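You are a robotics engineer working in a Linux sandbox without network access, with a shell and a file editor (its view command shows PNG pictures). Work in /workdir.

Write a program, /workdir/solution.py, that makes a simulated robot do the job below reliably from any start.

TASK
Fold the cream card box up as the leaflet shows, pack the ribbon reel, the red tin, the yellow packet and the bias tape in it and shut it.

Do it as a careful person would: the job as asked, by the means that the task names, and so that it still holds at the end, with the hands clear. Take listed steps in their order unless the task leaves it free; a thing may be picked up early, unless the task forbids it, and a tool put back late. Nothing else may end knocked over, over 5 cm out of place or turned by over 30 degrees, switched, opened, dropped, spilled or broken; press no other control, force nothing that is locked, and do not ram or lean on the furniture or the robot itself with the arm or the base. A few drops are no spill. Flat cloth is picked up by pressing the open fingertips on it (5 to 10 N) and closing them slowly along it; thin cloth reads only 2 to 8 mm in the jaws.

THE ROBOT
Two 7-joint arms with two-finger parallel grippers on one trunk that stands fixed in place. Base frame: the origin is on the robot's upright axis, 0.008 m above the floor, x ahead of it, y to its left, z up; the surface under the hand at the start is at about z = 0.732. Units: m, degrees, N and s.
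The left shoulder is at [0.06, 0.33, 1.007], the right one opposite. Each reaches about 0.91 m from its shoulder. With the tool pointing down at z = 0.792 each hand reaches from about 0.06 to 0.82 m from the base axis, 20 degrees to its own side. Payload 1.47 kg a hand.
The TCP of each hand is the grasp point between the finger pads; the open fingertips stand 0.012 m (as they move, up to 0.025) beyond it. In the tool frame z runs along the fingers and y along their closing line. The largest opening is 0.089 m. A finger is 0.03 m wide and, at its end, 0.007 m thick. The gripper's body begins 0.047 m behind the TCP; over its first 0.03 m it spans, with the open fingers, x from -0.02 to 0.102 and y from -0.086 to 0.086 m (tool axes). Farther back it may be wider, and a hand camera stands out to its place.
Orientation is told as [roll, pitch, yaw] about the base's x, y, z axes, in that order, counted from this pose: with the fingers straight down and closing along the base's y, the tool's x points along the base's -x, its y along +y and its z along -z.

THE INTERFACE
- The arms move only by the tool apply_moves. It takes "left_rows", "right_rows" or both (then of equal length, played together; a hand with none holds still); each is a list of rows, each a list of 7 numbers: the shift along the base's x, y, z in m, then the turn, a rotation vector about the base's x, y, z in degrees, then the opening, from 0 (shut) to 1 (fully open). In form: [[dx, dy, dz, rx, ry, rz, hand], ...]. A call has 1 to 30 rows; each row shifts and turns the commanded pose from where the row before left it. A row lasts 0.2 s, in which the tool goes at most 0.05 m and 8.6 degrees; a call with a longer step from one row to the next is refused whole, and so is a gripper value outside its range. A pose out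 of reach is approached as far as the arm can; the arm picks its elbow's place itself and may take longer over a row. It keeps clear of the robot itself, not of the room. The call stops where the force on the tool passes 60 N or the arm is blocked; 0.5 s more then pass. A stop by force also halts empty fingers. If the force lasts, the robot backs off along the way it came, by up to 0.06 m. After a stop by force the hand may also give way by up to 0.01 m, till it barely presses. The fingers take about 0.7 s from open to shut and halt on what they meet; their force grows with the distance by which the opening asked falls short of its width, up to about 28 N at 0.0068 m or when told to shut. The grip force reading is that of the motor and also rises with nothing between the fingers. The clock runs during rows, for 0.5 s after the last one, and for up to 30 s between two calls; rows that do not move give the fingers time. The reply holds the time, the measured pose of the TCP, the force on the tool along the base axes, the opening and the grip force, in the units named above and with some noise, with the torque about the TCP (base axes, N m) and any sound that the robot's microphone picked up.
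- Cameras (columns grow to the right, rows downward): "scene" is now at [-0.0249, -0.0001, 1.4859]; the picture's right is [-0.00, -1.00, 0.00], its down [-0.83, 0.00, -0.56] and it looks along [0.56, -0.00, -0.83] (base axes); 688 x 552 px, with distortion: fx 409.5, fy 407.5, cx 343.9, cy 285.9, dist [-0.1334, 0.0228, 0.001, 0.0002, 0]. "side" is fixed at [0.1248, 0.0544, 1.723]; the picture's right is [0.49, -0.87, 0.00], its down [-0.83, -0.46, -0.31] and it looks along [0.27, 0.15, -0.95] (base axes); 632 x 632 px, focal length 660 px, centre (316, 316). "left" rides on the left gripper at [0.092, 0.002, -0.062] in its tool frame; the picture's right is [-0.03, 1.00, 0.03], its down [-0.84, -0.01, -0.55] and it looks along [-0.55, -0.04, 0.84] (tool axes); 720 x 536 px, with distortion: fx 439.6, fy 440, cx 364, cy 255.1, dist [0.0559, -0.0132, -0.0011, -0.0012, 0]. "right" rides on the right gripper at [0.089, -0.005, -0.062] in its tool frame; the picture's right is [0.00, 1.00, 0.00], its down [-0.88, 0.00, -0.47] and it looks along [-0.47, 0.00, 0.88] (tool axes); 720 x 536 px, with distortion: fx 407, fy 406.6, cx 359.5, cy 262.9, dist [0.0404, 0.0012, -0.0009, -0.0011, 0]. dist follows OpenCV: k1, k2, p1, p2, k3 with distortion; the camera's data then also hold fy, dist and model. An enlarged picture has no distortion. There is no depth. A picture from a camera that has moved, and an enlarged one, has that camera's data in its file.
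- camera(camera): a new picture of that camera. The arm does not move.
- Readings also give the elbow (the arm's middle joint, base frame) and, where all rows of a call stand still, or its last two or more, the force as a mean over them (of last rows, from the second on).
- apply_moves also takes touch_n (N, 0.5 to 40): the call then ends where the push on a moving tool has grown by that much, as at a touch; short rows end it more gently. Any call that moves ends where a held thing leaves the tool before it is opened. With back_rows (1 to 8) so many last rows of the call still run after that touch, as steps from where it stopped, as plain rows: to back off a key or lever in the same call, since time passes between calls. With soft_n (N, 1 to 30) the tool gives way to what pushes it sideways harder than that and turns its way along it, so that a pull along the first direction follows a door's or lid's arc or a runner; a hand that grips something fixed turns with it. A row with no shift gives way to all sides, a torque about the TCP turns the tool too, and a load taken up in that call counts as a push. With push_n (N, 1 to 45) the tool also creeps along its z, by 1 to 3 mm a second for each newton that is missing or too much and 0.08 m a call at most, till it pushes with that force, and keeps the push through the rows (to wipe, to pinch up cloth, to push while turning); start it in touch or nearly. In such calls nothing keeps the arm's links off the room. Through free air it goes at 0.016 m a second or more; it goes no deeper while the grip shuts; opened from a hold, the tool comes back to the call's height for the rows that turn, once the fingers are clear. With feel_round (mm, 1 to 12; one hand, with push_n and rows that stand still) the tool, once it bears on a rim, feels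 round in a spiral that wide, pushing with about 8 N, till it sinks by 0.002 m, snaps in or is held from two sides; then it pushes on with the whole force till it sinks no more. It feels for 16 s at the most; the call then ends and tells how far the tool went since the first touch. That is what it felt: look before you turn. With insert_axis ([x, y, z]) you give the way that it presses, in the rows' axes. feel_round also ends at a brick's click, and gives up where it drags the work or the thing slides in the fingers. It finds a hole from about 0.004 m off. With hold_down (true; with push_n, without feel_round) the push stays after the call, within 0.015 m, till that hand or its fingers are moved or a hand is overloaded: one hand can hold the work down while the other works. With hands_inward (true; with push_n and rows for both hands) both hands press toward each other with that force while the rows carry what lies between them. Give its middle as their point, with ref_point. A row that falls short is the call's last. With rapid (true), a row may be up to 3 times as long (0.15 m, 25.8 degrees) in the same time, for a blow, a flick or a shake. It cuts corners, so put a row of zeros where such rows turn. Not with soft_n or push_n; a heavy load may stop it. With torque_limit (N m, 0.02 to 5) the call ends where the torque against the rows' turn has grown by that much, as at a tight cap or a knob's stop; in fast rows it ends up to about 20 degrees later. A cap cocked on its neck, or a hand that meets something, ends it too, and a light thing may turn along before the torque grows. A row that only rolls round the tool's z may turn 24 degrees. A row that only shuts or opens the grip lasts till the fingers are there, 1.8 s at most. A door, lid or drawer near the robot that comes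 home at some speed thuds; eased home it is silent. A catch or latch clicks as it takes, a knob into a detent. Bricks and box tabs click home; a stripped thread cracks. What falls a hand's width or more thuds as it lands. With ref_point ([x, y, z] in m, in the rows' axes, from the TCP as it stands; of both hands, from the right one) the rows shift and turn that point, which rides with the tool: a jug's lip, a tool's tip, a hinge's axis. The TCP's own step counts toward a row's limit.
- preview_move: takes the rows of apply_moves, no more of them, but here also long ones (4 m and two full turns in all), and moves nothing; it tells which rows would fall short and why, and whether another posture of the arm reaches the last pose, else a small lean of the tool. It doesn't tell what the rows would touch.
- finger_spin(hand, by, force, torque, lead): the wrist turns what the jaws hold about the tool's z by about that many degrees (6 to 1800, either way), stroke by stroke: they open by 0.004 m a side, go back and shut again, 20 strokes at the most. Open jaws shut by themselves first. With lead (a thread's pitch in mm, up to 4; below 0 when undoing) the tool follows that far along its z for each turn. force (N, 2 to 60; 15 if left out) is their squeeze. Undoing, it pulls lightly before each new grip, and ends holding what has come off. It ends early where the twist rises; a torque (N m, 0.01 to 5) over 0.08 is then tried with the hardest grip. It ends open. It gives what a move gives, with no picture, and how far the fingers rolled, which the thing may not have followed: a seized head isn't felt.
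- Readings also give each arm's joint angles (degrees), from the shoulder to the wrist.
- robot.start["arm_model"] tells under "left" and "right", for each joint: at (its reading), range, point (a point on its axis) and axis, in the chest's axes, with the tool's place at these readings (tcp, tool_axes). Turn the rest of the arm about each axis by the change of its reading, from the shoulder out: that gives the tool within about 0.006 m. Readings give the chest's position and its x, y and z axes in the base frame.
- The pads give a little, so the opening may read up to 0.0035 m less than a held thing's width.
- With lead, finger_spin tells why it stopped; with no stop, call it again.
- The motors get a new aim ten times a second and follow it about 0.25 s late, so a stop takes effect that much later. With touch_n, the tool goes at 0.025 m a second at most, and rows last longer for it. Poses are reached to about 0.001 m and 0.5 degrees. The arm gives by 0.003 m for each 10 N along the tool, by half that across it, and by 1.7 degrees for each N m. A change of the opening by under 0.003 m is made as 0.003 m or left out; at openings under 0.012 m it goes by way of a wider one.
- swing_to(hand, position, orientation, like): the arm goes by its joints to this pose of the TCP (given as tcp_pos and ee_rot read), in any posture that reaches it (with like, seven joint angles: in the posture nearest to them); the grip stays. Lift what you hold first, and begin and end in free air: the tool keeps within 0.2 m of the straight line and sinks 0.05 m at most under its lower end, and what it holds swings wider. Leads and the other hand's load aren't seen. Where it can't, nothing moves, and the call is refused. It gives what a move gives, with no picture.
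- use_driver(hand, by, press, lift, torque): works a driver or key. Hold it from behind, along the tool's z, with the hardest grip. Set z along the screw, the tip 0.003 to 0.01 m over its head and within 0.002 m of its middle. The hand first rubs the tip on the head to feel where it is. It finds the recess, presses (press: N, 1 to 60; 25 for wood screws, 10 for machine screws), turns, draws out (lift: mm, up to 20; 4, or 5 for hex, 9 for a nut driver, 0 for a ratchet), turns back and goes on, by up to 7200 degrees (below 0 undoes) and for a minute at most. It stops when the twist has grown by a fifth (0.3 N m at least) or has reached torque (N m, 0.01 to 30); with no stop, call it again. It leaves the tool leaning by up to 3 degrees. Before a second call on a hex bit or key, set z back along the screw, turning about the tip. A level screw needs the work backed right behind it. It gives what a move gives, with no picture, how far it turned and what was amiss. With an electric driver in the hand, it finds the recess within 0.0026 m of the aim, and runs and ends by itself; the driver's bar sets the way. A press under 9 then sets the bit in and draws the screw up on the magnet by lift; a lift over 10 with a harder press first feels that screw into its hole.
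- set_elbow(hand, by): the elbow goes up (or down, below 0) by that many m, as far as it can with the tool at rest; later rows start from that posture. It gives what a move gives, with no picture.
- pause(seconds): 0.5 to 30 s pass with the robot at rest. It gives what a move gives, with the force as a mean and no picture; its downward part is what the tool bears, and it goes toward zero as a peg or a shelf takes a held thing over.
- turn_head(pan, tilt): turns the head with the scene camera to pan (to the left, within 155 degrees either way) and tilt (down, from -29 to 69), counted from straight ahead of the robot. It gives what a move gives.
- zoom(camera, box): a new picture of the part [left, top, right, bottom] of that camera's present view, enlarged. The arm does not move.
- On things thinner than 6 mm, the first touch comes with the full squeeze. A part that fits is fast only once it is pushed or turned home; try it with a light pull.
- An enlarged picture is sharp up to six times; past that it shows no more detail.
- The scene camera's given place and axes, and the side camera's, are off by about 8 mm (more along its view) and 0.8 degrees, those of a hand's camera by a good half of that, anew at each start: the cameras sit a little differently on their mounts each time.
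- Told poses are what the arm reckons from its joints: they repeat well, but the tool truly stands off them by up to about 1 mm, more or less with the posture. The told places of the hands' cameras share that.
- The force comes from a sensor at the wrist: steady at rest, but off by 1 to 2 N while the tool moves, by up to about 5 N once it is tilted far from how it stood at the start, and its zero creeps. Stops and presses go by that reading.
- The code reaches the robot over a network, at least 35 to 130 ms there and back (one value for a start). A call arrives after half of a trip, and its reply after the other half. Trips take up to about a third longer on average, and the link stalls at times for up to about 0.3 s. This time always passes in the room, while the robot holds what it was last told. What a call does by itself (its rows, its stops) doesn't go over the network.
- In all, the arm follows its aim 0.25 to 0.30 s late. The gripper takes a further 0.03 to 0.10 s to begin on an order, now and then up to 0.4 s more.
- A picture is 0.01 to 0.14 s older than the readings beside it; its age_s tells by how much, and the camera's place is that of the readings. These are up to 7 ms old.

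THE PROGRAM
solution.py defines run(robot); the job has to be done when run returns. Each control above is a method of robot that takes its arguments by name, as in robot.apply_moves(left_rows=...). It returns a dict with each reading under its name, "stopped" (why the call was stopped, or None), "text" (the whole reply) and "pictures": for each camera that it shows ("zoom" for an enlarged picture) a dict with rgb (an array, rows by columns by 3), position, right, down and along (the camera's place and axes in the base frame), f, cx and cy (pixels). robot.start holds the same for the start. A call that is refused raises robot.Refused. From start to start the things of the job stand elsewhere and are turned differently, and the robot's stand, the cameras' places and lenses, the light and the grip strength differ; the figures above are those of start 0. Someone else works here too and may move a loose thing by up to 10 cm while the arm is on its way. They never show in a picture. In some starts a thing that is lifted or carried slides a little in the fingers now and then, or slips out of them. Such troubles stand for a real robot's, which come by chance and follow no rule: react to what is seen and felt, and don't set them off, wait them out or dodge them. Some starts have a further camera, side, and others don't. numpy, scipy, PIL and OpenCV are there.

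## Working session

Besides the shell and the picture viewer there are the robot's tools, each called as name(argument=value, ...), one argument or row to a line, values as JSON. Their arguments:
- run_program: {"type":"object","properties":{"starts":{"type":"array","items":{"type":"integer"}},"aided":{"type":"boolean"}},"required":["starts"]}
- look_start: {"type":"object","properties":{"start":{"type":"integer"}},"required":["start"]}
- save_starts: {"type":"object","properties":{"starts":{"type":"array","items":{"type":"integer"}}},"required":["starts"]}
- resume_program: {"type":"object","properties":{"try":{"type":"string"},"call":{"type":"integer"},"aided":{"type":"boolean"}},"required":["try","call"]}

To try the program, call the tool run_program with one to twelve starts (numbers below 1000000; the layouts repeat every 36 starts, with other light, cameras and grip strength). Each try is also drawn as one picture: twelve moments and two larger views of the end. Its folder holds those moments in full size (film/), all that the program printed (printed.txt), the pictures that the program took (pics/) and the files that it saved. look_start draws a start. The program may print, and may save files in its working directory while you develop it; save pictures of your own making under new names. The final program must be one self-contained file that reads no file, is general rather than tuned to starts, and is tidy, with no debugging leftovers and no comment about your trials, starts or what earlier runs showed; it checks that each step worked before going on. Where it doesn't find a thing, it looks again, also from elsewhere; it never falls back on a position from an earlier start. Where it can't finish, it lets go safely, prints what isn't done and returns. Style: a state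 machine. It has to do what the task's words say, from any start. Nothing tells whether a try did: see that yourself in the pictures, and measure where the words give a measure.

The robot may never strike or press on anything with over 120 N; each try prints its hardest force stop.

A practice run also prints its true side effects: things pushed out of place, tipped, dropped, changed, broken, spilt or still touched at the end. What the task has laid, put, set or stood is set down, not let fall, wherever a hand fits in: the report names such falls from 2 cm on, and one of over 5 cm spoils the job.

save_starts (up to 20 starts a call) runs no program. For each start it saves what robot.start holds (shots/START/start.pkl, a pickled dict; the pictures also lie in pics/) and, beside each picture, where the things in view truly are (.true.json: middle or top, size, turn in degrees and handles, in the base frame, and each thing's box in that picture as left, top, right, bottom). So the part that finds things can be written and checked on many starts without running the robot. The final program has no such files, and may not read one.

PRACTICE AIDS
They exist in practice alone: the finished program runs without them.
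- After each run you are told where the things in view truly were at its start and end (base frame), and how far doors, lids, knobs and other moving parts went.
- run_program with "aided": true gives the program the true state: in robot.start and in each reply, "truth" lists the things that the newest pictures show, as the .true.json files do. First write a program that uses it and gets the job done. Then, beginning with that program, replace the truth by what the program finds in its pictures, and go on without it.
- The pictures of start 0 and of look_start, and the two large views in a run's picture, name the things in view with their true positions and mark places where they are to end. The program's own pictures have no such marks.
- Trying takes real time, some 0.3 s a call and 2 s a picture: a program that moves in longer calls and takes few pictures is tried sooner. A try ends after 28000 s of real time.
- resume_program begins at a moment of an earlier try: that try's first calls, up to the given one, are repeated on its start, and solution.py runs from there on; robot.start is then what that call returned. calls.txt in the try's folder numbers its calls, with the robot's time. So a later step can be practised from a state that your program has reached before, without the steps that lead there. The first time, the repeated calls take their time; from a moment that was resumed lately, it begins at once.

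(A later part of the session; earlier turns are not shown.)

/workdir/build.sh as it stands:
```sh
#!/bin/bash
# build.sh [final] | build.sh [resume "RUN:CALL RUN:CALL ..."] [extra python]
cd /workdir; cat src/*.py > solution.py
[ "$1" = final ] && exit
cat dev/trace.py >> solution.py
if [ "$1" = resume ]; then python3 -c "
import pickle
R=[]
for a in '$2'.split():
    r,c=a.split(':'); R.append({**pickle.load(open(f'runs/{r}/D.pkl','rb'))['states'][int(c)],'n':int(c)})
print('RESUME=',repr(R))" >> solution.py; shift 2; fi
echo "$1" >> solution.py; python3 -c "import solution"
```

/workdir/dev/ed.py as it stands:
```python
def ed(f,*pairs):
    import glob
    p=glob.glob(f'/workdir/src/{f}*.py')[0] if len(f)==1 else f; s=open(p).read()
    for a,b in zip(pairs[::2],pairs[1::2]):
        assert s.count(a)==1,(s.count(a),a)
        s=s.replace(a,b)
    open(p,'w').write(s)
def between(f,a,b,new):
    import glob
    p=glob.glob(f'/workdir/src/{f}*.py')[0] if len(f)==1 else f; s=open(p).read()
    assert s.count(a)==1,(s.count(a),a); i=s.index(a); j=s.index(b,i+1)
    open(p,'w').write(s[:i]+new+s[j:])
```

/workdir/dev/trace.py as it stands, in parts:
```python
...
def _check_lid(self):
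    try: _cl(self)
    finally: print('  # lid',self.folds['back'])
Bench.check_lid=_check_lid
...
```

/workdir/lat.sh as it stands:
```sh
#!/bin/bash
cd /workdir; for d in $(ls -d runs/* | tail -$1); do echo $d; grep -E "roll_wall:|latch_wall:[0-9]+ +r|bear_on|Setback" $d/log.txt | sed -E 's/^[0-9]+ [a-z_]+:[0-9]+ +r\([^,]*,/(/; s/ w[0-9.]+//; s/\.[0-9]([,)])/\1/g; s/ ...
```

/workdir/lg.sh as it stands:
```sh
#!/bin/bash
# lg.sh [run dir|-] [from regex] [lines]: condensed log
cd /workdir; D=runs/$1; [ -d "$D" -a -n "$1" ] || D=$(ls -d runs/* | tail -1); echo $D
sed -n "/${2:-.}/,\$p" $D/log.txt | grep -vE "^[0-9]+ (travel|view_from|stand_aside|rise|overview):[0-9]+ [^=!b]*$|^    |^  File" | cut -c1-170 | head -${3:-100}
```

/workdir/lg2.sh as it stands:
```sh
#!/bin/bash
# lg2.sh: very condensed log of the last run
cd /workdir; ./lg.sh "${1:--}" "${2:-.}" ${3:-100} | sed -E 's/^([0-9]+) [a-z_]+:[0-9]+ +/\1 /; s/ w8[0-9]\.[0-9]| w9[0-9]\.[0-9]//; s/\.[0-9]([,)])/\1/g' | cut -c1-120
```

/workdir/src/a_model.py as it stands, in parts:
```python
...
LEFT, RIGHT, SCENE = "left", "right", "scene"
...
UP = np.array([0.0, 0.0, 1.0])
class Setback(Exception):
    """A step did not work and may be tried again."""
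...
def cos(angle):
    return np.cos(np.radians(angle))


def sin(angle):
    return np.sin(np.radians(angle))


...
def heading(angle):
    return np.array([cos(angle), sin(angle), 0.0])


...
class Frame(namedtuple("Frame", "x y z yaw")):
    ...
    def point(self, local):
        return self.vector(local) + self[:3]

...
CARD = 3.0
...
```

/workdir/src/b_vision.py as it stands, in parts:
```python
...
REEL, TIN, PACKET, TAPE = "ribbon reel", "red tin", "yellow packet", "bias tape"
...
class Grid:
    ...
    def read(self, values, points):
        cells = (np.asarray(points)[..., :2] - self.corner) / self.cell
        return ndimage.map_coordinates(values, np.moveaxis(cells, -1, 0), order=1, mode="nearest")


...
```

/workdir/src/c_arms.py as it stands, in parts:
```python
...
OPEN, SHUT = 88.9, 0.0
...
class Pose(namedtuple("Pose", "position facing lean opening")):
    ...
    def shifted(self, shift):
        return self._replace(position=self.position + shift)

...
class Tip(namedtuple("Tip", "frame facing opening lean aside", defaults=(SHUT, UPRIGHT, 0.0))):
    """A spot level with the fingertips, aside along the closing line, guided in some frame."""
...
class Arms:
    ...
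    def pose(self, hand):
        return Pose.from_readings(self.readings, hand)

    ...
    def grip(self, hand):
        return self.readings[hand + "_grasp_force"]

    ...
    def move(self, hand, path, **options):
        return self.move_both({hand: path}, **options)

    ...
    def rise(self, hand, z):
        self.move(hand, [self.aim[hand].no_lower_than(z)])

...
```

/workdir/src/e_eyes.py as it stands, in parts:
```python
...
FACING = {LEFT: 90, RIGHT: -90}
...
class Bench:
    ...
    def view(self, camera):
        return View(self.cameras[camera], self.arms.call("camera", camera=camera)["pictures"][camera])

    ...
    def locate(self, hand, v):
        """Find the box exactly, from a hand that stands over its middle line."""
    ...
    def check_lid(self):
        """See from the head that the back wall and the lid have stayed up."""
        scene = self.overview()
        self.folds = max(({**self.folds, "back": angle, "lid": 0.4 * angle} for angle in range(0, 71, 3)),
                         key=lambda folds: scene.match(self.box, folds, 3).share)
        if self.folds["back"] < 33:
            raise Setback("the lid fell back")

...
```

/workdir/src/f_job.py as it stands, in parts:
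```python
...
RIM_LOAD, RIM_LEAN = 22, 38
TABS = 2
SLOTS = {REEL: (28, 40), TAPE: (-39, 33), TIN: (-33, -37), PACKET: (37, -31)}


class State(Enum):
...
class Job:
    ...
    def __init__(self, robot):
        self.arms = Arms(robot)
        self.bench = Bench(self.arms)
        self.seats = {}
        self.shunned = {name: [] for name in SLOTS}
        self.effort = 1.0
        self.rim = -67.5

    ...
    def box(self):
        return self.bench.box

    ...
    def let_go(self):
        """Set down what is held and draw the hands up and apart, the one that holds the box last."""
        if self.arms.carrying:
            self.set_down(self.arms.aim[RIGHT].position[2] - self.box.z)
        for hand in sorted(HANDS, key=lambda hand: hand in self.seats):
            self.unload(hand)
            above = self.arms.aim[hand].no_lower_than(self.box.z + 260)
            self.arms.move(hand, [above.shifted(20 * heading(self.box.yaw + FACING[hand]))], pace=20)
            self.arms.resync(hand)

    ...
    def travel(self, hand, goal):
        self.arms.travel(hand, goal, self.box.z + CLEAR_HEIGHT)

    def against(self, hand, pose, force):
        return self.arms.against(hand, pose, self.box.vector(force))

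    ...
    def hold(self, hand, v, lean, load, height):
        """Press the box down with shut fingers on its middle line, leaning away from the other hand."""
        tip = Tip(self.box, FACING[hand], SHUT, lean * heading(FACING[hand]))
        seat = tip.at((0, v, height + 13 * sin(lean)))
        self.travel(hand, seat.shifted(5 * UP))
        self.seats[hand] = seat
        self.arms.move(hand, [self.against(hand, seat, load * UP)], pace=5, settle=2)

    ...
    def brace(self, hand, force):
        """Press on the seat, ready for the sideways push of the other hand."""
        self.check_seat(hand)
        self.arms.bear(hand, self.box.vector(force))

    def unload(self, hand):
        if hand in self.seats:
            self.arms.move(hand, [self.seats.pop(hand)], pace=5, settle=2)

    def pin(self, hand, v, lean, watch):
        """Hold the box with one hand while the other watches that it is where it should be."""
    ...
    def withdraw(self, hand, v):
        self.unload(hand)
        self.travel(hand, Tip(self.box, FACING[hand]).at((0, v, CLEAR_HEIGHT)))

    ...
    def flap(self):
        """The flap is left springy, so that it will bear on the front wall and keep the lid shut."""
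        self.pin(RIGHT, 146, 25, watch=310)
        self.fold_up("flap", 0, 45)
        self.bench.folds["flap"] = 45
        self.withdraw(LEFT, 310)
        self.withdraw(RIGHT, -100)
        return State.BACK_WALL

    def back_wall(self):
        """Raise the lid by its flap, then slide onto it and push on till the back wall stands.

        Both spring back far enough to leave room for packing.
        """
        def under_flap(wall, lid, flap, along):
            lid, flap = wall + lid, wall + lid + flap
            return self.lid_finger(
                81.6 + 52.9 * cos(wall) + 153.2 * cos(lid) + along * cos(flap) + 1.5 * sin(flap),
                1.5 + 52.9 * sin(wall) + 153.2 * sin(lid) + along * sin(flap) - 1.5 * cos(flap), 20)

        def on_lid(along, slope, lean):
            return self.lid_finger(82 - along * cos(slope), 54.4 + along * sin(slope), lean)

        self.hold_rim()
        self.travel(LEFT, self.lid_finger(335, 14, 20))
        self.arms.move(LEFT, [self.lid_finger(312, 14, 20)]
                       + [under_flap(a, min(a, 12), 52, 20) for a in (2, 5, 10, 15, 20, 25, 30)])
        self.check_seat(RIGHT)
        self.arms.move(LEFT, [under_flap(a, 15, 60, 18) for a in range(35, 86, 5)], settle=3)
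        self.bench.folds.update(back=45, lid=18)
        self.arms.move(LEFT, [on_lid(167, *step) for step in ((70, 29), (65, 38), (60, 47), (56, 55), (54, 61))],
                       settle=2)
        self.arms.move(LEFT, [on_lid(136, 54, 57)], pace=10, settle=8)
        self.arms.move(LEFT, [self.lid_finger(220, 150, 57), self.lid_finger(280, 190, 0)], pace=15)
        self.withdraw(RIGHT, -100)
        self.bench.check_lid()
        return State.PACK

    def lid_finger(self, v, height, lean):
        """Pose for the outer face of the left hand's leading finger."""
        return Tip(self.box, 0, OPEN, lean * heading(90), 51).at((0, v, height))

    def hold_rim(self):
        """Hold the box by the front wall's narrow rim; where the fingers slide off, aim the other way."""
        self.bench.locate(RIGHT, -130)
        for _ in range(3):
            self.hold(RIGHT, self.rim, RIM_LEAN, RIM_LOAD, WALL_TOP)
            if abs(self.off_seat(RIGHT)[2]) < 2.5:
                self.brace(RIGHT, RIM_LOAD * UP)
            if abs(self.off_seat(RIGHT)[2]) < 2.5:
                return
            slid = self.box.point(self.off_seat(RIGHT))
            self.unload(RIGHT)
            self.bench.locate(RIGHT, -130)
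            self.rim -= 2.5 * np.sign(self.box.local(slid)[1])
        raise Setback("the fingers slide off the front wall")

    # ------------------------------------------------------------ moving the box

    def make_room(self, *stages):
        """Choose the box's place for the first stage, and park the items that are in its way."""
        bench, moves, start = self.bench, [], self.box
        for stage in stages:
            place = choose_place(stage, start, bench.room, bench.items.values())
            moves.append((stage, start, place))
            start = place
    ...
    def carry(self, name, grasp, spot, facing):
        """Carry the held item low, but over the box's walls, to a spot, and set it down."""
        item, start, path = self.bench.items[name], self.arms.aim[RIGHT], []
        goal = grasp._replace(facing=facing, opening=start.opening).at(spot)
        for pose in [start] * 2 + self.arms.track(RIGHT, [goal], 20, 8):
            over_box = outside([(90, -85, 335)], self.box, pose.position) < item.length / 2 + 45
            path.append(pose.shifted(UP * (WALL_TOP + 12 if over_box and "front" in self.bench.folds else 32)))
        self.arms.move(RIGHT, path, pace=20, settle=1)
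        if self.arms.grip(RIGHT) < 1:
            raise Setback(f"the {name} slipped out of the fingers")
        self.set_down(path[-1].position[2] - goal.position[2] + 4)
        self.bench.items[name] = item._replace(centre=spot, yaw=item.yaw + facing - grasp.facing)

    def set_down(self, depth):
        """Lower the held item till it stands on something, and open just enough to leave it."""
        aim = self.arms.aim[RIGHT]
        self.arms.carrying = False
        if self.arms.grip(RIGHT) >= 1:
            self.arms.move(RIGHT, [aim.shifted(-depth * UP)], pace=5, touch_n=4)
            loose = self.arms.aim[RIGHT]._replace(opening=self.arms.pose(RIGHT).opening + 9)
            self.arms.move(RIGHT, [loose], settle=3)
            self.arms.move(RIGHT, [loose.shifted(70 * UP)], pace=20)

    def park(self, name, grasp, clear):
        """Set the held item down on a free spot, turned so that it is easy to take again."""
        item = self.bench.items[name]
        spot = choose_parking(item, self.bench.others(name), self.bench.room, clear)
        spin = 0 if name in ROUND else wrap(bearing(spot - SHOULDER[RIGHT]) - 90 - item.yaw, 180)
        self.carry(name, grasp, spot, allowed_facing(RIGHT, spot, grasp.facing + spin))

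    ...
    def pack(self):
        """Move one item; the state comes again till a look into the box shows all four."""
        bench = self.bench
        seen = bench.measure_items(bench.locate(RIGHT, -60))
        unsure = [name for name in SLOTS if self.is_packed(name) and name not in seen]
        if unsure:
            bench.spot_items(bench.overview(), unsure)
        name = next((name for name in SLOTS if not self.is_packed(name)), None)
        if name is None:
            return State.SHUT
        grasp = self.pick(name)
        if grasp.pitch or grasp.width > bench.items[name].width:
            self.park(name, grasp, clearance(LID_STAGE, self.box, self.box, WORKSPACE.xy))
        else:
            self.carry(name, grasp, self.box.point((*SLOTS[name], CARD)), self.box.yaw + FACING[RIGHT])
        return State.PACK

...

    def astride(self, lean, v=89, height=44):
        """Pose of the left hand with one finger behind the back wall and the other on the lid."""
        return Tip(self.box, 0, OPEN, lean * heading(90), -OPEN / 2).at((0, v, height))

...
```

```bash
cd /workdir; grep -E "^(239|24[0-6]) " runs/108_start221/log.txt | cut -c1-170; for s in 210 214 219; do sed -n '/== back_wall/,/== pack/p' runs/108_start$s/log.txt | grep -E "back_wall:" | head -3 | cut -c1-150; done; echo; awk '/== pack/{n++} n==4' runs/108_start212/log.txt | sed -E 's/^([0-9]+) ([a-z_]+):[0-9]+ +/\1 \2 /' | cut -c1-190
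```

```text
239 travel:674  l(-0.9,383.2,118.6) w88.8 F(0.4,0.4,-0.3)
240 travel:678  l(2.1,390.3,3.5) w87.6 F(-1.8,9.1,14.0)
241 back_wall:1376  l(-1.1,290.0,134.1) w88.8 F(-1.0,2.0,-0.4) L=17 Fl=70 box(-1.5,-0.0,-0.3,2.0)
242 back_wall:1379  l(-0.7,92.0,196.1) w88.8 F(-0.3,0.4,-0.0) B=3 box(-1.5,-0.0,-0.3,0.0)
243 back_wall:1381  l(-0.6,9.3,145.5) w88.8 F(0.9,1.0,-1.5)
244 back_wall:1383  l(-1.0,31.0,122.3) w88.8 F(0.5,0.9,-1.0)
245 back_wall:1384  l(-0.5,332.3,190.5) w88.8 F(-0.8,0.3,0.6) Fl=42
246 unload:1079  r(0.2,-67.6,65.8) w0.0 F(-1.7,-0.5,3.6)
243 back_wall:1376  l(1.2,289.8,134.1) w88.8 F(-0.2,1.1,0.5) L=15 Fl=69 box(0.2,-1.2,0.3,2.0)
244 back_wall:1379  l(1.4,91.1,196.9) w88.8 F(0.3,-0.8,2.4) L=20 Fl=66 box(0.2,-1.2,0.3,0.0)
245 back_wall:1381  l(1.8,9.0,146.7) w89.3 F(1.6,0.5,2.0) L=45 Fl=46
219 back_wall:1376  l(0.6,289.2,133.2) w88.8 F(0.3,1.5,0.2) L=16 Fl=71 box(-1.2,0.4,0.5,2.0)
220 back_wall:1379  l(1.3,91.1,196.0) w88.8 F(0.5,0.4,1.8) L=23 Fl=65 box(-1.2,0.4,0.5,0.0)
221 back_wall:1381  l(0.8,9.2,145.1) w88.8 F(-0.6,1.6,1.0) L=46 Fl=47
243 back_wall:1376  l(-0.5,289.4,133.6) w88.9 F(-0.3,1.5,-0.3) L=16 Fl=74 box(0.3,0.5,0.1,3.0)
244 back_wall:1379  l(-0.2,91.0,196.1) w88.9 F(-0.1,0.2,0.9) L=24 Fl=62 box(0.3,0.5,0.1,0.0)
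245 back_wall:1381  l(-0.3,8.7,146.1) w88.9 F(-1.0,1.5,0.1) L=46 Fl=47

== pack call 296 t 600.5
297 travel r(0.2,-61.0,178.1) w88.8 F(1.3,-0.0,0.3)
298 view_from camera
  # sight_box 473.2,33.8,739.6,10.1 n112 share 0.61 doubt 0.8 err(0.8,0.0,-0.1)
  # items  reel(28,41|50x50 e3) tape(-46,36|72x35 e1) tin(-36,-36|46x46 e2)
299 travel r(189.3,-170.3,117.4) w88.8 F(1.4,0.3,0.0)
300 travel r(189.4,-170.4,108.3) w88.8 F(0.7,-0.0,0.2)
301 view_from camera
  # items 
302 stand_aside swing_to
303 stand_aside swing_to
304 overview camera
305 travel r(278.7,-154.1,110.3) w60.8 F(1.2,-0.1,0.1)
306 travel r(277.8,-152.9,73.6) w60.8 F(1.1,-0.4,-0.5)
307 home_in camera
  # items  packet(279,-156|58x38 e2)
308 pick r(278.1,-155.6,39.0) w60.8 F(0.9,-0.4,0.0)
309 pick r(278.3,-155.9,13.9) w60.8 F(0.8,-0.3,0.1)
310 pick r(279.3,-155.4,10.6) w36.8 F(0.7,-0.2,0.1) g6.3
311 carry r(171.2,-186.0,42.9) w36.8 F(0.9,-0.4,-0.1) g6.2
312 set_down r(171.5,-185.5,10.6) w36.8 F(0.7,0.1,0.6) g5.9 !touch
313 set_down r(171.7,-187.0,11.2) w45.2 F(1.0,-0.1,-0.2)
314 set_down r(171.2,-186.7,81.5) w45.2 F(0.7,-0.3,-0.4)
```

```bash
cd /workdir && for s in runs/108_*; do sed -n '/== back_wall/,/== pack/p' $s/log.txt | grep -m1 -B1 -A1 -E "back_wall:" | sed -E 's/^([0-9]+) ([a-z_]+):[0-9]+ +//; s/ w8[0-9.]+//; s/ box\(.*//' | tr '\n' '|'; echo; done; awk '/== pack/{n++} n==2' runs/108_start212/log.txt | sed -E 's/^([0-9]+) ([a-z_]+):[0-9]+ +/\1 \2 /' | cut -c1-190 | tail -12
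```

```text
l(3.9,389.8,2.1) F(-1.4,8.7,18.5)|l(1.2,289.8,134.1) F(-0.2,1.1,0.5) L=15 Fl=69|l(1.4,91.1,196.9) F(0.3,-0.8,2.4) L=20 Fl=66|
l(2.7,388.9,1.2) F(-1.7,8.7,17.0)|l(-0.1,289.5,132.6) F(0.9,1.0,0.0) L=15 Fl=66|l(0.5,91.5,195.5) F(1.7,0.2,1.9) L=17 Fl=64|
l(3.1,387.9,2.4) F(1.0,7.1,13.9)|l(0.4,289.2,134.0) F(-0.5,0.5,0.0) L=16 Fl=70|l(0.3,91.2,196.8) F(1.5,-0.9,1.7) L=19 Fl=64|
l(-0.8,382.4,-4.4) F(-0.8,-0.9,0.1)|l(-1.0,289.2,132.6) F(0.3,0.8,-0.1) L=14 Fl=67|l(-0.6,91.3,196.1) F(-0.1,-0.3,2.0) Fl=65|
l(4.4,388.9,2.3) F(-3.0,9.6,17.3)|l(0.6,289.2,133.2) F(0.3,1.5,0.2) L=16 Fl=71|l(1.3,91.1,196.0) F(0.5,0.4,1.8) L=23 Fl=65|
l(-0.8,381.9,-3.6) F(1.2,0.8,-0.2)|l(-0.3,289.4,132.7) F(0.2,2.5,-0.1) L=16 Fl=68|l(-0.3,91.0,196.4) F(0.2,1.2,1.9) L=18 Fl=61|
l(2.6,391.1,3.7) F(-1.2,8.3,14.1)|l(-0.8,289.6,133.7) F(0.2,1.6,0.4) L=15 Fl=71|l(-0.3,91.8,196.4) F(0.0,-0.0,2.2) Fl=67|
l(3.4,389.0,2.8) F(-0.1,7.8,12.0)|l(-0.1,289.0,133.9) F(-0.1,1.7,-0.3) L=14 Fl=67|l(0.7,90.9,196.3) F(-0.2,0.6,1.8) L=18 Fl=74|
l(3.8,389.2,2.8) F(-1.1,8.8,14.5)|l(0.6,289.5,133.6) F(-0.1,1.4,0.0) L=14 Fl=68|l(1.3,91.0,196.3) F(-0.6,0.3,1.6) L=18 Fl=74|
l(2.5,387.5,2.9) F(-3.0,8.7,18.1)|l(-0.5,289.4,133.6) F(-0.3,1.5,-0.3) L=16 Fl=74|l(-0.2,91.0,196.1) F(-0.1,0.2,0.9) L=24 Fl=62|
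l(4.1,389.3,2.1) F(-1.8,8.1,16.1)|l(0.6,290.4,133.0) F(0.2,1.7,0.3) L=17 Fl=69|l(0.3,91.3,195.9) F(-0.7,0.6,2.0) L=26 Fl=64|
l(2.1,390.3,3.5) F(-1.8,9.1,14.0)|l(-1.1,290.0,134.1) F(-1.0,2.0,-0.4) L=17 Fl=70|l(-0.7,92.0,196.1) F(-0.3,0.4,-0.0) B=3|
  # items  tape(125,-200|74x37 e2) packet(278,-153|59x38 e3)
272 travel r(124.9,-200.9,109.3) w60.8 F(0.7,-0.0,0.1)
273 travel r(124.5,-201.3,67.4) w60.8 F(0.8,-0.3,-0.2)
274 home_in camera
  # items  tape(125,-200|73x36 e2) packet(278,-153|59x38 e3)
275 pick r(125.1,-200.9,32.5) w60.8 F(1.1,0.2,0.5)
276 pick r(124.5,-200.9,7.3) w60.8 F(1.2,0.2,-0.5)
277 pick r(124.5,-201.2,4.4) w36.4 F(0.8,-0.1,-0.0) g11.9
278 carry r(-39.8,32.7,75.9) w36.4 F(0.6,-0.0,-0.5) g11.8
279 set_down r(-39.0,33.3,56.8) w36.4 F(1.1,0.0,-0.2) g11.6 Sl=91 EBl=97 !touch
280 set_down r(-38.8,33.3,57.8) w45.6 F(1.1,-0.1,0.0) EBl=94
281 set_down r(-39.5,32.6,128.1) w45.6 F(1.2,-0.1,-0.1)
```

```bash
cd /workdir && cp -r src bak/src108 && python3 - <<'EOF'
exec(open('/workdir/dev/ed.py').read())
between('f','    def back_wall(self):','    def lid_finger','''    def back_wall(self):
        """Lift the lid by its flap, reach under it and push near the crease till the back wall stands.

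        Both spring back far enough to leave room for packing.
        """
        def at(v, height):
            """Pose for the back edge of the shut fingertips."""
            return Tip(self.box, FACING[LEFT], SHUT, 29 * heading(90)).at((0, v + 13, height - 7))

        def round_crease(radius, angle):
            return at(83 + radius * cos(angle), radius * sin(angle))

        self.pin(RIGHT, -33, 20, watch=310)
        self.travel(LEFT, at(330, 18))
        self.arms.move(LEFT, [at(303, 18)] + [round_crease(219 - a / 5, a) for a in range(6, 37, 3)], pace=10, settle=5)
        self.arms.move(LEFT, [round_crease(235, 28), round_crease(240, 15), at(320, 20), at(275, 20)]
                       + [round_crease(185, a) for a in range(10, 36, 5)], pace=15)
        self.arms.move(LEFT, [round_crease(70, a) for a in range(20, 91, 10)], pace=8, settle=3)
        self.bench.folds.update(back=42, lid=12)
        self.arms.move(LEFT, [at(120, 70), at(150, 140), at(35, 145)], pace=10, settle=8)
        self.arms.move(LEFT, [at(230, 150)], pace=15)
        self.withdraw(RIGHT, -100)
        self.bench.check_lid()
        return State.PACK

''')
ed('f','''        self.withdraw(LEFT, 310)
        self.withdraw(RIGHT, -100)
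        return State.BACK_WALL''','''        self.withdraw(RIGHT, -100)
        return State.BACK_WALL''')
ed('e','''        self.folds = max(({**self.folds, "back": angle, "lid": 0.4 * angle} for angle in range(0, 71, 3)),
                         key''','''        self.folds = max(({**self.folds, "back": back, "lid": lid}
                          for back in range(0, 61, 3) for lid in range(0, 46, 3)),
                         key''')
ed('/workdir/dev/trace.py',"print('  # lid',self.folds['back'])","print('  # lid',self.folds['back'],self.folds['lid'])")
EOF
grep -h "== back_wall" runs/108_start221/log.txt runs/108_start214/log.txt | head -6; grep -h -A45 "== back_ears" runs/10[28]_*/log.txt | grep measure_fold | awk '{print $3}' | sort -n | uniq -c | tr '\n' ' '
./build.sh resume "108_start221:232" "STOP='pack'; ONCE(); MAX_ROWS=6"
```

```text
== back_wall call 232 t 495.9
== back_wall call 255 t 538.4
== back_wall call 279 t 585.1
== back_wall call 302 t 629.2
== back_wall call 325 t 672.6
== back_wall call 209 t 449.1
      5 89      16 90       8 91       3 92       1 93       1 94       5 98       1 99       1 100       1 101 
```

resume_program(
  try="108_start221",
  call=232,
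  aided=true,
)

```text
start 221: the program ran to its end; ended at 532 s after 25 calls; force stops 1, the hardest at 72 N; side effects: notions box is still touched; notions box flap is still touched; picture: runs/109_start221/film.png
truly, at the start (base frame, m): cream card box middle [0.464, 0.263, 0.748], turned -12.0 degrees; ribbon reel middle [0.316, -0.017, 0.757], turned 151.0 degrees; cream card box inside top [0.464, 0.264, 0.75], turned -12.0 degrees; red tin middle [0.324, -0.182, 0.755], turned 160.0 degrees; yellow packet middle [0.594, -0.064, 0.755], turned -143.0 degrees; bias tape middle [0.481, -0.071, 0.756], turned 122.0 degrees; cream card box front wall middle [0.441, 0.157, 0.748], turned to -0.0 degrees (shut 90.0, open 0.0); cream card box wall top middle [0.435, 0.128, 0.748], turned to -0.0 degrees (shut 90.0, open 0.0); cream card box left front ear middle [0.331, 0.182, 0.748], turned to -0.0 degrees (shut 90.0, open 0.0); cream card box left side middle [0.353, 0.287, 0.748], turned to -0.0 degrees (shut 90.0, open 0.0); cream card box inner wall middle [0.428, 0.099, 0.748], turned to -0.0 degrees (shut 90.0, open 0.0); cream card box right front ear middle [0.552, 0.134, 0.748], turned to -0.0 degrees (shut 90.0, open 0.0); cream card box right side middle [0.574, 0.239, 0.748], turned to -0.0 degrees (shut 90.0, open 0.0); cream card box back wall middle [0.487, 0.369, 0.748], turned to -0.0 degrees (shut 90.0, open 0.0); cream card box left back ear middle [0.376, 0.392, 0.748], turned to 0.0 degrees (shut 90.0, open 0.0); cream card box right back ear middle [0.597, 0.344, 0.748], turned to 0.0 degrees (shut 90.0, open 0.0)
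truly, at the end (base frame, m): cream card box middle [0.451, 0.019, 0.748], turned 5.0 degrees; ribbon reel middle [0.316, -0.017, 0.757], turned 151.0 degrees; cream card box inside top [0.451, 0.02, 0.75], turned 5.0 degrees; red tin middle [0.324, -0.182, 0.755], turned 160.0 degrees; yellow packet middle [0.594, -0.064, 0.755], turned -143.0 degrees; bias tape middle [0.485, -0.14, 0.756], turned 114.0 degrees; cream card box lid middle [0.435, 0.203, 0.813], turned to 39.1 degrees (shut 90.0, open 0.0); cream card box inner wall middle [0.458, -0.056, 0.776], turned to 97.7 degrees (shut 90.0, open 0.0); cream card box front wall middle [0.459, -0.063, 0.775], turned to 89.5 degrees (shut 90.0, open 0.0); cream card box wall top middle [0.458, -0.06, 0.802], turned to 81.5 degrees (shut 90.0, open 0.0); cream card box lid flap middle [0.431, 0.251, 0.892], turned to 49.7 degrees (shut 90.0, open 0.0); cream card box left front ear middle [0.402, -0.064, 0.774], turned to 89.6 degrees (shut 90.0, open 0.0); cream card box right front ear middle [0.515, -0.054, 0.775], turned to 89.6 degrees (shut 90.0, open 0.0); cream card box left side middle [0.366, 0.011, 0.775], turned to 91.3 degrees (shut 90.0, open 0.0); cream card box right side middle [0.538, 0.026, 0.775], turned to 89.3 degrees (shut 90.0, open 0.0); cream card box right lid wing middle [0.517, 0.197, 0.829], turned to 92.0 degrees (shut 90.0, open 0.0)
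truly, parts that move: cream card box front wall turns from 90 (shut) to 0 (open) degrees: -0 at the start, -0 to 90.6 on the way, 89.5 at the end; cream card box wall top turns from 90 (shut) to 0 (open) degrees: -0 at the start, -0 to 84.4 on the way, 81.5 at the end; cream card box left front ear turns from 90 (shut) to 0 (open) degrees: -0 at the start, -50.8 to 171.8 on the way, 89.6 at the end; cream card box left side turns from 90 (shut) to 0 (open) degrees: -0 at the start, -0 to 152.5 on the way, 91.3 at the end; cream card box inner wall turns from 90 (shut) to 0 (open) degrees: -0 at the start, -0 to 121.4 on the way, 97.7 at the end; cream card box right front ear turns from 90 (shut) to 0 (open) degrees: -0 at the start, -45.1 to 172 on the way, 89.6 at the end; cream card box right side turns from 90 (shut) to 0 (open) degrees: -0 at the start, -0 to 151.2 on the way, 89.3 at the end; cream card box back wall turns from 90 (shut) to 0 (open) degrees: -0 at the start, -0.1 to 0.2 on the way, 0 at the end
```

```bash
cd /workdir && ./lg2.sh - "== back_wall" 50
```

```text
runs/109_start221
== back_wall call 232 t 495.9
233 l(-1,310,178) F(-0,0,1) Sr=89 Sl=91 EFr=90 EFl=90 F=90 T=82 I=98 Wr=92 Wl=94 Fl=45
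  # sight_box 448,36,746,5.0 n196 share 0.70 doubt 2.5 err(-0,-6,-0)
236 r(0,-33,106) w0.0 F(-0,-0,-0) EBr=92 EBl=91 box(-0,-6,-0,0)
238 r(0,-34,8) w0.0 F(-4,-2,21)
239 r(0,-34,8) w0.0 F(-1,-0,35)
  # sight_box 449,36,746,5.0 n190 share 0.70 doubt 2.7 err(-0,-6,-0)
245 l(0,310,27) w0.0 F(-0,0,-0) L=3 Fl=48
246 l(-0,300,59) w0.0 F(0,1,-0) L=7
247 l(0,286,89) w0.0 F(0,2,-0) L=12 Fl=53
248 l(0,267,116) w0.0 F(-0,2,-0) L=15 Fl=59
249 l(0,267,116) w0.0 F(-0,2,-0)
250 l(-0,321,66) w0.0 F(-0,0,-0) Fl=45
251 l(-0,303,12) w0.0 F(0,1,0) L=1 Fl=51
252 l(-0,272,48) w0.0 F(-0,0,-0) L=9 Fl=46
253 l(0,252,92) w0.0 F(-0,1,-0) L=14
254 l(-0,247,99) w0.0 F(-0,1,-1)
255 l(0,214,66) w0.0 F(-0,5,2) L=22 Fl=48
256 l(6,198,52) w0.0 F(0,1,-0) L=41 box(0,-17,-0,0) !!stopped in row 6 (left hand): the force on the tool passed its lim
257 pause l(6,198,53) w0.0 F(0,1,0) r(1,-33,8) w0.0 F(-0,-0,2) L=39 Fl=50
Setback in folding up the back wall and the lid: the move was stopped: stopped in row 6 (left hand): the force on the to
Traceback (most recent call last):
RuntimeError: no retry
END Sr=89 Sl=91 EFr=90 EFl=90 EBr=92 EBl=91 F=90 T=82 I=98 B=0 L=39 Wr=92 Wl=94 Fl=50
```

```bash
cd /workdir && python3 - <<'EOF'
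from PIL import Image
im=Image.open('runs/109_start221/film.png'); print(im.size); w,h=im.size
im.resize((w*2//3,h*2//3)).save('m.png')
EOF
grep -E "^25[4-7] " runs/109_start221/log.txt | cut -c1-250
```

```text
(1280, 1000)
254 back_wall:1375  l(-0.5,247.5,99.3) w0.0 F(-0.5,1.6,-1.2)
255 back_wall:1377  l(0.3,214.7,66.8) w0.0 F(-0.8,5.0,2.9) L=22 Fl=48
256 back_wall:1377  l(6.9,198.3,52.8) w0.0 F(0.4,1.7,-0.3) L=41 box(0.4,-17.2,-0.0,0.0) !!stopped in row 6 (left hand): the force on the tool passed its limit at 72 N (the readings are from after the stop); the commanded pose is n
257 take_stop:647 pause l(6.8,198.8,53.9) w0.0 F(0.1,1.3,0.3) r(1.4,-33.5,8.6) w0.0 F(-0.7,-0.6,2.6) L=39 Fl=50
```

View /workdir/m.png

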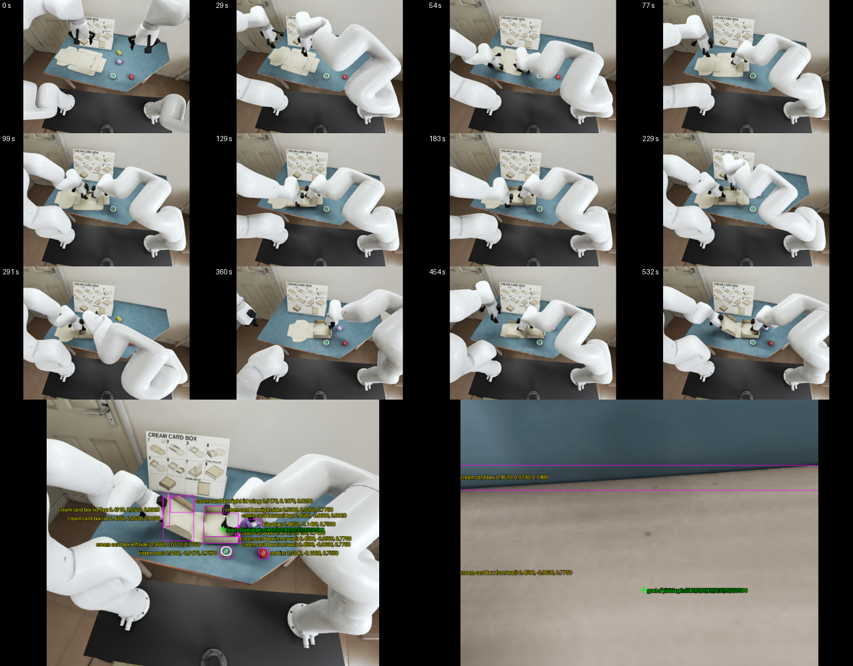

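```bash
cd /workdir
python3 - <<'EOF'
exec(open('/workdir/dev/ed.py').read())
between('f','    def back_wall(self):','    def lid_finger','''    def back_wall(self):
        """The back wall and the lid spring back far enough to leave room for packing."""
        self.bench.locate(RIGHT, -130)
        self.hold(RIGHT, -31, 24, 18, CARD)
        self.brace(RIGHT, 36 * UP)
        self.pull_lid()
        self.push_lid()
        self.withdraw(RIGHT, -100)
        self.bench.check_lid()
        return State.PACK

    def pull_lid(self):
        """Pinch the flap and lift it with the lid drawn taut, so that it is the back wall's crease that gives."""
        def at(angle, flap, opening, pull=0):
            radial = np.array([0, cos(angle), sin(angle)])
            tip = Tip(self.box, 0, opening, max(0, angle - 45) * heading(-90))
            return self.against(LEFT, tip.at((0, 81.6, 45 * sin(flap) - 26) + 206 * radial), -pull * radial)

        self.travel(LEFT, at(0, 45, OPEN))
        self.arms.move(LEFT, [at(0, flap, 90 * cos(flap)) for flap in range(36, 91, 6)], settle=3)
        self.arms.move(LEFT, [at(angle, 90, SHUT, 5) for angle in range(0, 61, 3)], settle=5)
        self.arms.move(LEFT, [at(angle, 90, SHUT) for angle in range(60, 29, -5)], settle=2)
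        self.arms.move(LEFT, [at(30, 90, 50)], settle=3)
        self.arms.rise(LEFT, self.box.z + 210)

    def push_lid(self):
        """Push the lid from behind till the back wall stands, and then some way over."""
        def at(radius, angle):
            tip = Tip(self.box, FACING[LEFT], SHUT, 29 * heading(90))
            return tip.at((0, 96 + radius * cos(angle), radius * sin(angle) - 7))

        self.arms.travel(LEFT, at(240, 12), self.box.z + 210)
        self.arms.move(LEFT, [at(180, angle) for angle in range(15, 91, 5)] + [at(172, 114)], pace=12, settle=10)
        self.bench.folds.update(back=42, lid=12)
        self.arms.move(LEFT, [at(175, 70), at(220, 40)], pace=15)

''')
EOF
./build.sh resume "108_start221:232" "STOP='pack'; ONCE(); MAX_ROWS=6"
```

```text
(no output)
```

resume_program(
  try="108_start221",
  call=232,
  aided=true,
)

```text
start 221: the program ran to its end; ended at 571 s after 48 calls; force stops 0; side effects: none; picture: runs/110_start221/film.png
truly, at the start (base frame, m): cream card box middle [0.464, 0.263, 0.748], turned -12.0 degrees; ribbon reel middle [0.316, -0.017, 0.757], turned 151.0 degrees; cream card box inside top [0.464, 0.264, 0.75], turned -12.0 degrees; red tin middle [0.324, -0.182, 0.755], turned 160.0 degrees; yellow packet middle [0.594, -0.064, 0.755], turned -143.0 degrees; bias tape middle [0.481, -0.071, 0.756], turned 122.0 degrees; cream card box front wall middle [0.441, 0.157, 0.748], turned to -0.0 degrees (shut 90.0, open 0.0); cream card box wall top middle [0.435, 0.128, 0.748], turned to -0.0 degrees (shut 90.0, open 0.0); cream card box left front ear middle [0.331, 0.182, 0.748], turned to -0.0 degrees (shut 90.0, open 0.0); cream card box left side middle [0.353, 0.287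, 0.748], turned to -0.0 degrees (shut 90.0, open 0.0); cream card box inner wall middle [0.428, 0.099, 0.748], turned to -0.0 degrees (shut 90.0, open 0.0); cream card box right front ear middle [0.552, 0.134, 0.748], turned to -0.0 degrees (shut 90.0, open 0.0); cream card box right side middle [0.574, 0.239, 0.748], turned to -0.0 degrees (shut 90.0, open 0.0); cream card box back wall middle [0.487, 0.369, 0.748], turned to -0.0 degrees (shut 90.0, open 0.0); cream card box left back ear middle [0.376, 0.392, 0.748], turned to 0.0 degrees (shut 90.0, open 0.0); cream card box right back ear middle [0.597, 0.344, 0.748], turned to 0.0 degrees (shut 90.0, open 0.0)
truly, at the end (base frame, m): cream card box middle [0.449, 0.031, 0.748], turned 5.0 degrees; ribbon reel middle [0.316, -0.017, 0.757], turned 151.0 degrees; cream card box inside top [0.449, 0.032, 0.75], turned 5.0 degrees; red tin middle [0.324, -0.182, 0.755], turned 160.0 degrees; yellow packet middle [0.594, -0.064, 0.755], turned -143.0 degrees; bias tape middle [0.485, -0.14, 0.756], turned 114.0 degrees; cream card box lid flap middle [0.431, 0.23, 0.932], turned to 47.9 degrees (shut 90.0, open 0.0); cream card box left lid wing middle [0.355, 0.171, 0.861], turned to 94.1 degrees (shut 90.0, open 0.0); cream card box lid middle [0.434, 0.194, 0.847], turned to 14.5 degrees (shut 90.0, open 0.0); cream card box right lid wing middle [0.517, 0.186, 0.861], turned to 92.0 degrees (shut 90.0, open 0.0)
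truly, parts that move: cream card box front wall turns from 90 (shut) to 0 (open) degrees: -0 at the start, -0 to 89.5 on the way, 89.5 at the end; cream card box wall top turns from 90 (shut) to 0 (open) degrees: -0 at the start, -0 to 81.5 on the way, 81.5 at the end; cream card box left front ear turns from 90 (shut) to 0 (open) degrees: -0 at the start, -0 to -0 on the way, -0 at the end; cream card box left side turns from 90 (shut) to 0 (open) degrees: -0 at the start, -0 to 91.3 on the way, 91.3 at the end; cream card box inner wall turns from 90 (shut) to 0 (open) degrees: -0 at the start, -0 to 97.7 on the way, 97.7 at the end; cream card box right front ear turns from 90 (shut) to 0 (open) degrees: -0 at the start, -0 to -0 on the way, -0 at the end; cream card box right side turns from 90 (shut) to 0 (open) degrees: -0 at the start, -0 to 89.4 on the way, 89.3 at the end; cream card box back wall turns from 90 (shut) to 0 (open) degrees: -0 at the start, -0 to 90.5 on the way, 41.9 at the end
```

```bash
cd /workdir && D=$(ls -d runs/* | tail -1); sed -E 's/^([0-9]+) ([a-z_]+):[0-9]+ +/\1 /; s/\.[0-9]([,)])/\1/g' $D/log.txt | cut -c1-120 | tail -58
```

```text
237 r(0,-31,13) w0.0 F(-0,-0,-0)
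238 r(-0,-31,9) w0.0 F(-2,-0,19)
239 r(-0,-31,8) w0.0 F(-2,-0,36)
240 r(-0,-31,8) w0.0 F(-0,0,35)
241 l(-1,303,133) w88.8 F(-0,0,0)
242 l(-0,291,122) w88.8 F(-0,0,0)
243 l(-0,287,118) w88.8 F(-0,0,0)
244 l(-0,288,6) w88.8 F(-0,0,0)
245 l(-0,288,15) w36.9 F(-1,1,0) L=2 Fl=65
246 l(-1,287,19) w2.7 F(0,0,0) Fl=88
247 l(-1,287,19) w2.7 F(0,0,0)
248 l(-0,279,71) w2.7 F(0,-6,-1) L=7 Fl=71
249 l(-1,253,128) w2.7 F(0,-6,-5) L=8 Fl=53
250 l(-2,211,176) w2.7 F(-0,-4,-6) Fl=43 box(-1,1,-0,1)
251 l(-1,185,194) w2.7 F(-1,-3,-6) box(-1,1,-0,2)
252 l(-1,185,195) w2.7 F(-0,-3,-6)
253 l(-1,249,135) w2.7 F(0,-3,-2) L=4 Fl=53 box(-1,1,-0,0)
254 l(-1,258,120) w2.7 F(-1,-3,-1) Fl=58
255 l(-1,260,122) w50.1 F(-0,0,0) L=1 Fl=50
256 l(-0,260,188) w50.1 F(-0,0,0) B=18 Fl=48
257 l(-0,284,186) w0.0 F(-0,0,0)
258 l(-0,318,187) w0.0 F(-0,0,-0)
259 l(-1,331,189) w0.0 F(0,0,-0)
260 l(-1,330,79) w0.0 F(-0,0,-0)
261 l(-1,330,43) w0.0 F(0,0,-0)
262 l(-0,270,39) w0.0 F(-0,1,-0)
263 l(-0,251,83) w0.0 F(0,0,-0) L=3
264 l(-1,222,121) w0.0 F(-0,0,-0) L=6
265 l(-1,185,149) w0.0 F(0,1,-0) L=9
266 l(-1,142,167) w0.0 F(-0,1,-0)
267 l(-0,95,173) w0.0 F(-0,1,-0) B=84
268 l(-1,35,154) w0.0 F(-0,0,-0) B=90 L=30
269 l(-1,25,150) w0.0 F(0,1,0) L=34
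270 l(-1,25,150) w0.0 F(-0,1,0)
271 l(-1,112,154) w0.0 F(0,0,-0) L=21
272 l(-1,196,148) w0.0 F(-0,0,-0) L=16
273 l(-1,262,134) w0.0 F(0,0,-0) B=42
274 r(-0,-30,9) w0.0 F(-1,0,3)
275 r(-0,-30,9) w0.0 F(-1,0,3)
276 r(0,-77,122) w0.0 F(-0,0,-0)
277 r(0,-100,130) w0.0 F(-0,0,-0)
278 swing_to
279 swing_to
280 camera
  # lid 27 30
Setback in folding up the back wall and the lid: the lid fell back.
Traceback (most recent call last):
  File "solution.py", line 1699, in run
    try: job.run(state)
         ~~~~~~~^^^^^^^
  File "solution.py", line 1013, in run
    self.recover(state)
    ~~~~~~~~~~~~^^^^^^^
  File "solution.py", line 1704, in r
    def r(self,state): raise RuntimeError('no retry')
                       ^^^^^^^^^^^^^^^^^^^^^^^^^^^^^^
RuntimeError: no retry
END Sr=89 Sl=91 EBr=92 EBl=91 F=90 T=82 I=98 B=42 L=14 Wr=92 Wl=94 Fl=48
```

```bash
cd /workdir && python3 - <<'EOF'
exec(open('/workdir/dev/ed.py').read())
ed('e','''        self.folds = max(({**self.folds, "back": back, "lid": lid}
                          for back in range(0, 61, 3) for lid in range(0, 46, 3)),
                         key''','''        self.folds = max(({**self.folds, "back": angle, "lid": angle / 3} for angle in range(0, 71, 3)),
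                         key''')
ed('f','SLOTS = {REEL: (28, 40), TAPE: (-39, 33), TIN: (-33, -37), PACKET: (37, -31)}',
 'SLOTS = {REEL: (30, 34), TIN: (-35, 39), PACKET: (37, -31), TAPE: (-39, -26)}',
'''        self.arms.move(LEFT, [at(angle, 90, SHUT, 5) for angle in range(0, 61, 3)], settle=5)
        self.arms.move(LEFT, [at(angle, 90, SHUT) for angle in range(60, 29, -5)], settle=2)
        self.arms.move(LEFT, [at(30, 90, 50)], settle=3)
''','''        if self.arms.pose(LEFT).opening < 1.2:
            raise Setback("the flap is not in the fingers")
        self.arms.move(LEFT, [at(angle, 90, SHUT, 4) for angle in range(0, 67, 3)], settle=5)
        self.arms.move(LEFT, [at(angle, 90, SHUT) for angle in range(65, 29, -5)], settle=2)
        self.arms.move(LEFT, [at(30, 90, 50)], settle=3)
        self.bench.folds["back"] = 20
''',
'self.bench.folds.update(back=42, lid=12)','self.bench.folds.update(back=42, lid=14)',
'''        """Carry the held item low, but over the box's walls, to a spot, and set it down."""''',
'''        """Carry the held item low, but over the box's walls, to a spot, and set it down.

        If it meets something on its way down, it is taken back.
        """''',
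'''        self.set_down(path[-1].position[2] - goal.position[2] + 4)
''','''        self.arms.move(RIGHT, [goal.shifted(-4 * UP)], pace=5, touch_n=4)
        if self.arms.pose(RIGHT).position[2] > goal.position[2] + 13:
            self.arms.move(RIGHT, path[-1:] + path[::-1], pace=20, settle=1)
            raise Setback(f"the {name} met something on its way down")
        self.release()
''',
'''            self.set_down(self.arms.aim[RIGHT].position[2] - self.box.z)
''','''            self.set_down()
''',
'''            self.carry(name, grasp, self.box.point((*SLOTS[name], CARD)), self.box.yaw + FACING[RIGHT])
''','''            self.carry(name, grasp, self.box.point((*next(self.slots[name]), CARD)), self.box.yaw + FACING[RIGHT])
''',
'''        self.effort = 1.0
        self.rim''','''        self.slots = {name: itertools.cycle([(u, v), (0.88 * u, 0.88 * v)]) for name, (u, v) in SLOTS.items()}
        self.effort = 1.0
        self.rim''')
between('f','    def set_down(self, depth):','    def park(','''    def set_down(self):
        """If the item is still in the fingers, lower it till it stands on something, and leave it."""
        aim = self.arms.aim[RIGHT]
        self.arms.carrying = False
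        if self.arms.grip(RIGHT) >= 1:
            self.arms.move(RIGHT, [aim.shifted((self.box.z - aim.position[2]) * UP)], pace=5, touch_n=4)
            self.release()

    def release(self):
        """Open just enough to leave the item, and rise."""
        self.arms.carrying = False
        loose = self.arms.aim[RIGHT]._replace(opening=self.arms.pose(RIGHT).opening + 9)
        self.arms.move(RIGHT, [loose], settle=3)
        self.arms.move(RIGHT, [loose.shifted(70 * UP)], pace=20)

''')
EOF
sed -n '/    def let_go/,/shared moves/p' src/f_job.py; grep -n "lid_finger" src/f_job.py
```

```text
    def let_go(self):
        """Set down what is held and draw the hands up and apart, the one that holds the box last."""
        if self.arms.carrying:
            self.set_down()
        for hand in sorted(HANDS, key=lambda hand: hand in self.seats):
            self.unload(hand)
            above = self.arms.aim[hand].no_lower_than(self.box.z + 260)
            self.arms.move(hand, [above.shifted(20 * heading(self.box.yaw + FACING[hand]))], pace=20)
            self.arms.resync(hand)

    # ------------------------------------------------------------ shared moves
438:    def lid_finger(self, v, height, lean):
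663:        self.arms.move(LEFT, [self.astride(16, 100, 60), self.lid_finger(120, 150, 20), self.lid_finger(200, 250, 0)])
```

```bash
cd /workdir && python3 - <<'EOF'
exec(open('/workdir/dev/ed.py').read())
between('f','    def lid_finger(','    def hold_rim','')
ed('f','self.lid_finger(120, 150, 20), self.lid_finger(200, 250, 0)','self.astride(20, 210, 117), self.astride(0, 295, 250)',
'''            self.unload(hand)
            above =''','''            self.unload(hand)
            if PINCHED < self.arms.pose(hand).opening < 15:
                self.arms.move(hand, [self.arms.aim[hand]._replace(opening=40)], settle=3)
            above =''',
'self.arms.pose(LEFT).opening < 1.2','self.arms.pose(LEFT).opening < PINCHED',
'TABS = 2\n','TABS = 2\nPINCHED = 1.2\n',
'''        self.pull_lid()
''','''        if self.bench.folds.get("back", 0) < 15:
            self.pull_lid()
''')
s=open('src/f_job.py').read()
i=s.index('    def hold_rim'); j=s.index('    # ------------------------------------------------------------ moving the box')
blk=s[i:j]; s=s[:i]+s[j:]; s=s.replace('    def astride(',blk+'    def astride(')
open('src/f_job.py','w').write(s)
EOF
grep -h "== back_wall" runs/108_start212/log.txt; ./build.sh resume "108_start221:232 104_start202:245"
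```

```text
== back_wall call 232 t 484.1
```

resume_program(
  try="108_start221",
  call=232,
  aided=true,
)

```text
start 221: the program ran to its end; ended at 799 s after 158 calls; force stops 0; side effects: none; picture: runs/111_start221/film.png
truly, at the start (base frame, m): cream card box middle [0.464, 0.263, 0.748], turned -12.0 degrees; ribbon reel middle [0.316, -0.017, 0.757], turned 151.0 degrees; cream card box inside top [0.464, 0.264, 0.75], turned -12.0 degrees; red tin middle [0.324, -0.182, 0.755], turned 160.0 degrees; yellow packet middle [0.594, -0.064, 0.755], turned -143.0 degrees; bias tape middle [0.481, -0.071, 0.756], turned 122.0 degrees; cream card box front wall middle [0.441, 0.157, 0.748], turned to -0.0 degrees (shut 90.0, open 0.0); cream card box wall top middle [0.435, 0.128, 0.748], turned to -0.0 degrees (shut 90.0, open 0.0); cream card box left front ear middle [0.331, 0.182, 0.748], turned to -0.0 degrees (shut 90.0, open 0.0); cream card box left side middle [0.353, 0.287, 0.748], turned to -0.0 degrees (shut 90.0, open 0.0); cream card box inner wall middle [0.428, 0.099, 0.748], turned to -0.0 degrees (shut 90.0, open 0.0); cream card box right front ear middle [0.552, 0.134, 0.748], turned to -0.0 degrees (shut 90.0, open 0.0); cream card box right side middle [0.574, 0.239, 0.748], turned to -0.0 degrees (shut 90.0, open 0.0); cream card box back wall middle [0.487, 0.369, 0.748], turned to -0.0 degrees (shut 90.0, open 0.0); cream card box left back ear middle [0.376, 0.392, 0.748], turned to 0.0 degrees (shut 90.0, open 0.0); cream card box right back ear middle [0.597, 0.344, 0.748], turned to 0.0 degrees (shut 90.0, open 0.0)
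truly, at the end (base frame, m): cream card box middle [0.449, 0.037, 0.748], turned 5.0 degrees; ribbon reel middle [0.478, 0.072, 0.76], turned 82.0 degrees; yellow packet middle [0.49, 0.01, 0.758], turned 95.0 degrees; bias tape middle [0.414, 0.009, 0.759], turned 95.0 degrees; cream card box left back ear middle [0.385, 0.11, 0.774], turned to 89.5 degrees (shut 90.0, open 0.0)
truly, parts that move: cream card box front wall turns from 90 (shut) to 0 (open) degrees: -0 at the start, -0 to 90.5 on the way, 89.5 at the end; cream card box wall top turns from 90 (shut) to 0 (open) degrees: -0 at the start, -0 to 81.5 on the way, 81 at the end; cream card box left front ear turns from 90 (shut) to 0 (open) degrees: -0 at the start, -0 to -0 on the way, -0 at the end; cream card box left side turns from 90 (shut) to 0 (open) degrees: -0 at the start, -0 to 91.3 on the way, 91.3 at the end; cream card box inner wall turns from 90 (shut) to 0 (open) degrees: -0 at the start, -0 to 98.2 on the way, 98.2 at the end; cream card box right front ear turns from 90 (shut) to 0 (open) degrees: -0 at the start, -0 to 89.6 on the way, 89.6 at the end; cream card box right side turns from 90 (shut) to 0 (open) degrees: -0 at the start, -0 to 89.4 on the way, 89.4 at the end; cream card box back wall turns from 90 (shut) to 0 (open) degrees: -0 at the start, -0 to 90.5 on the way, 87.7 at the end
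```

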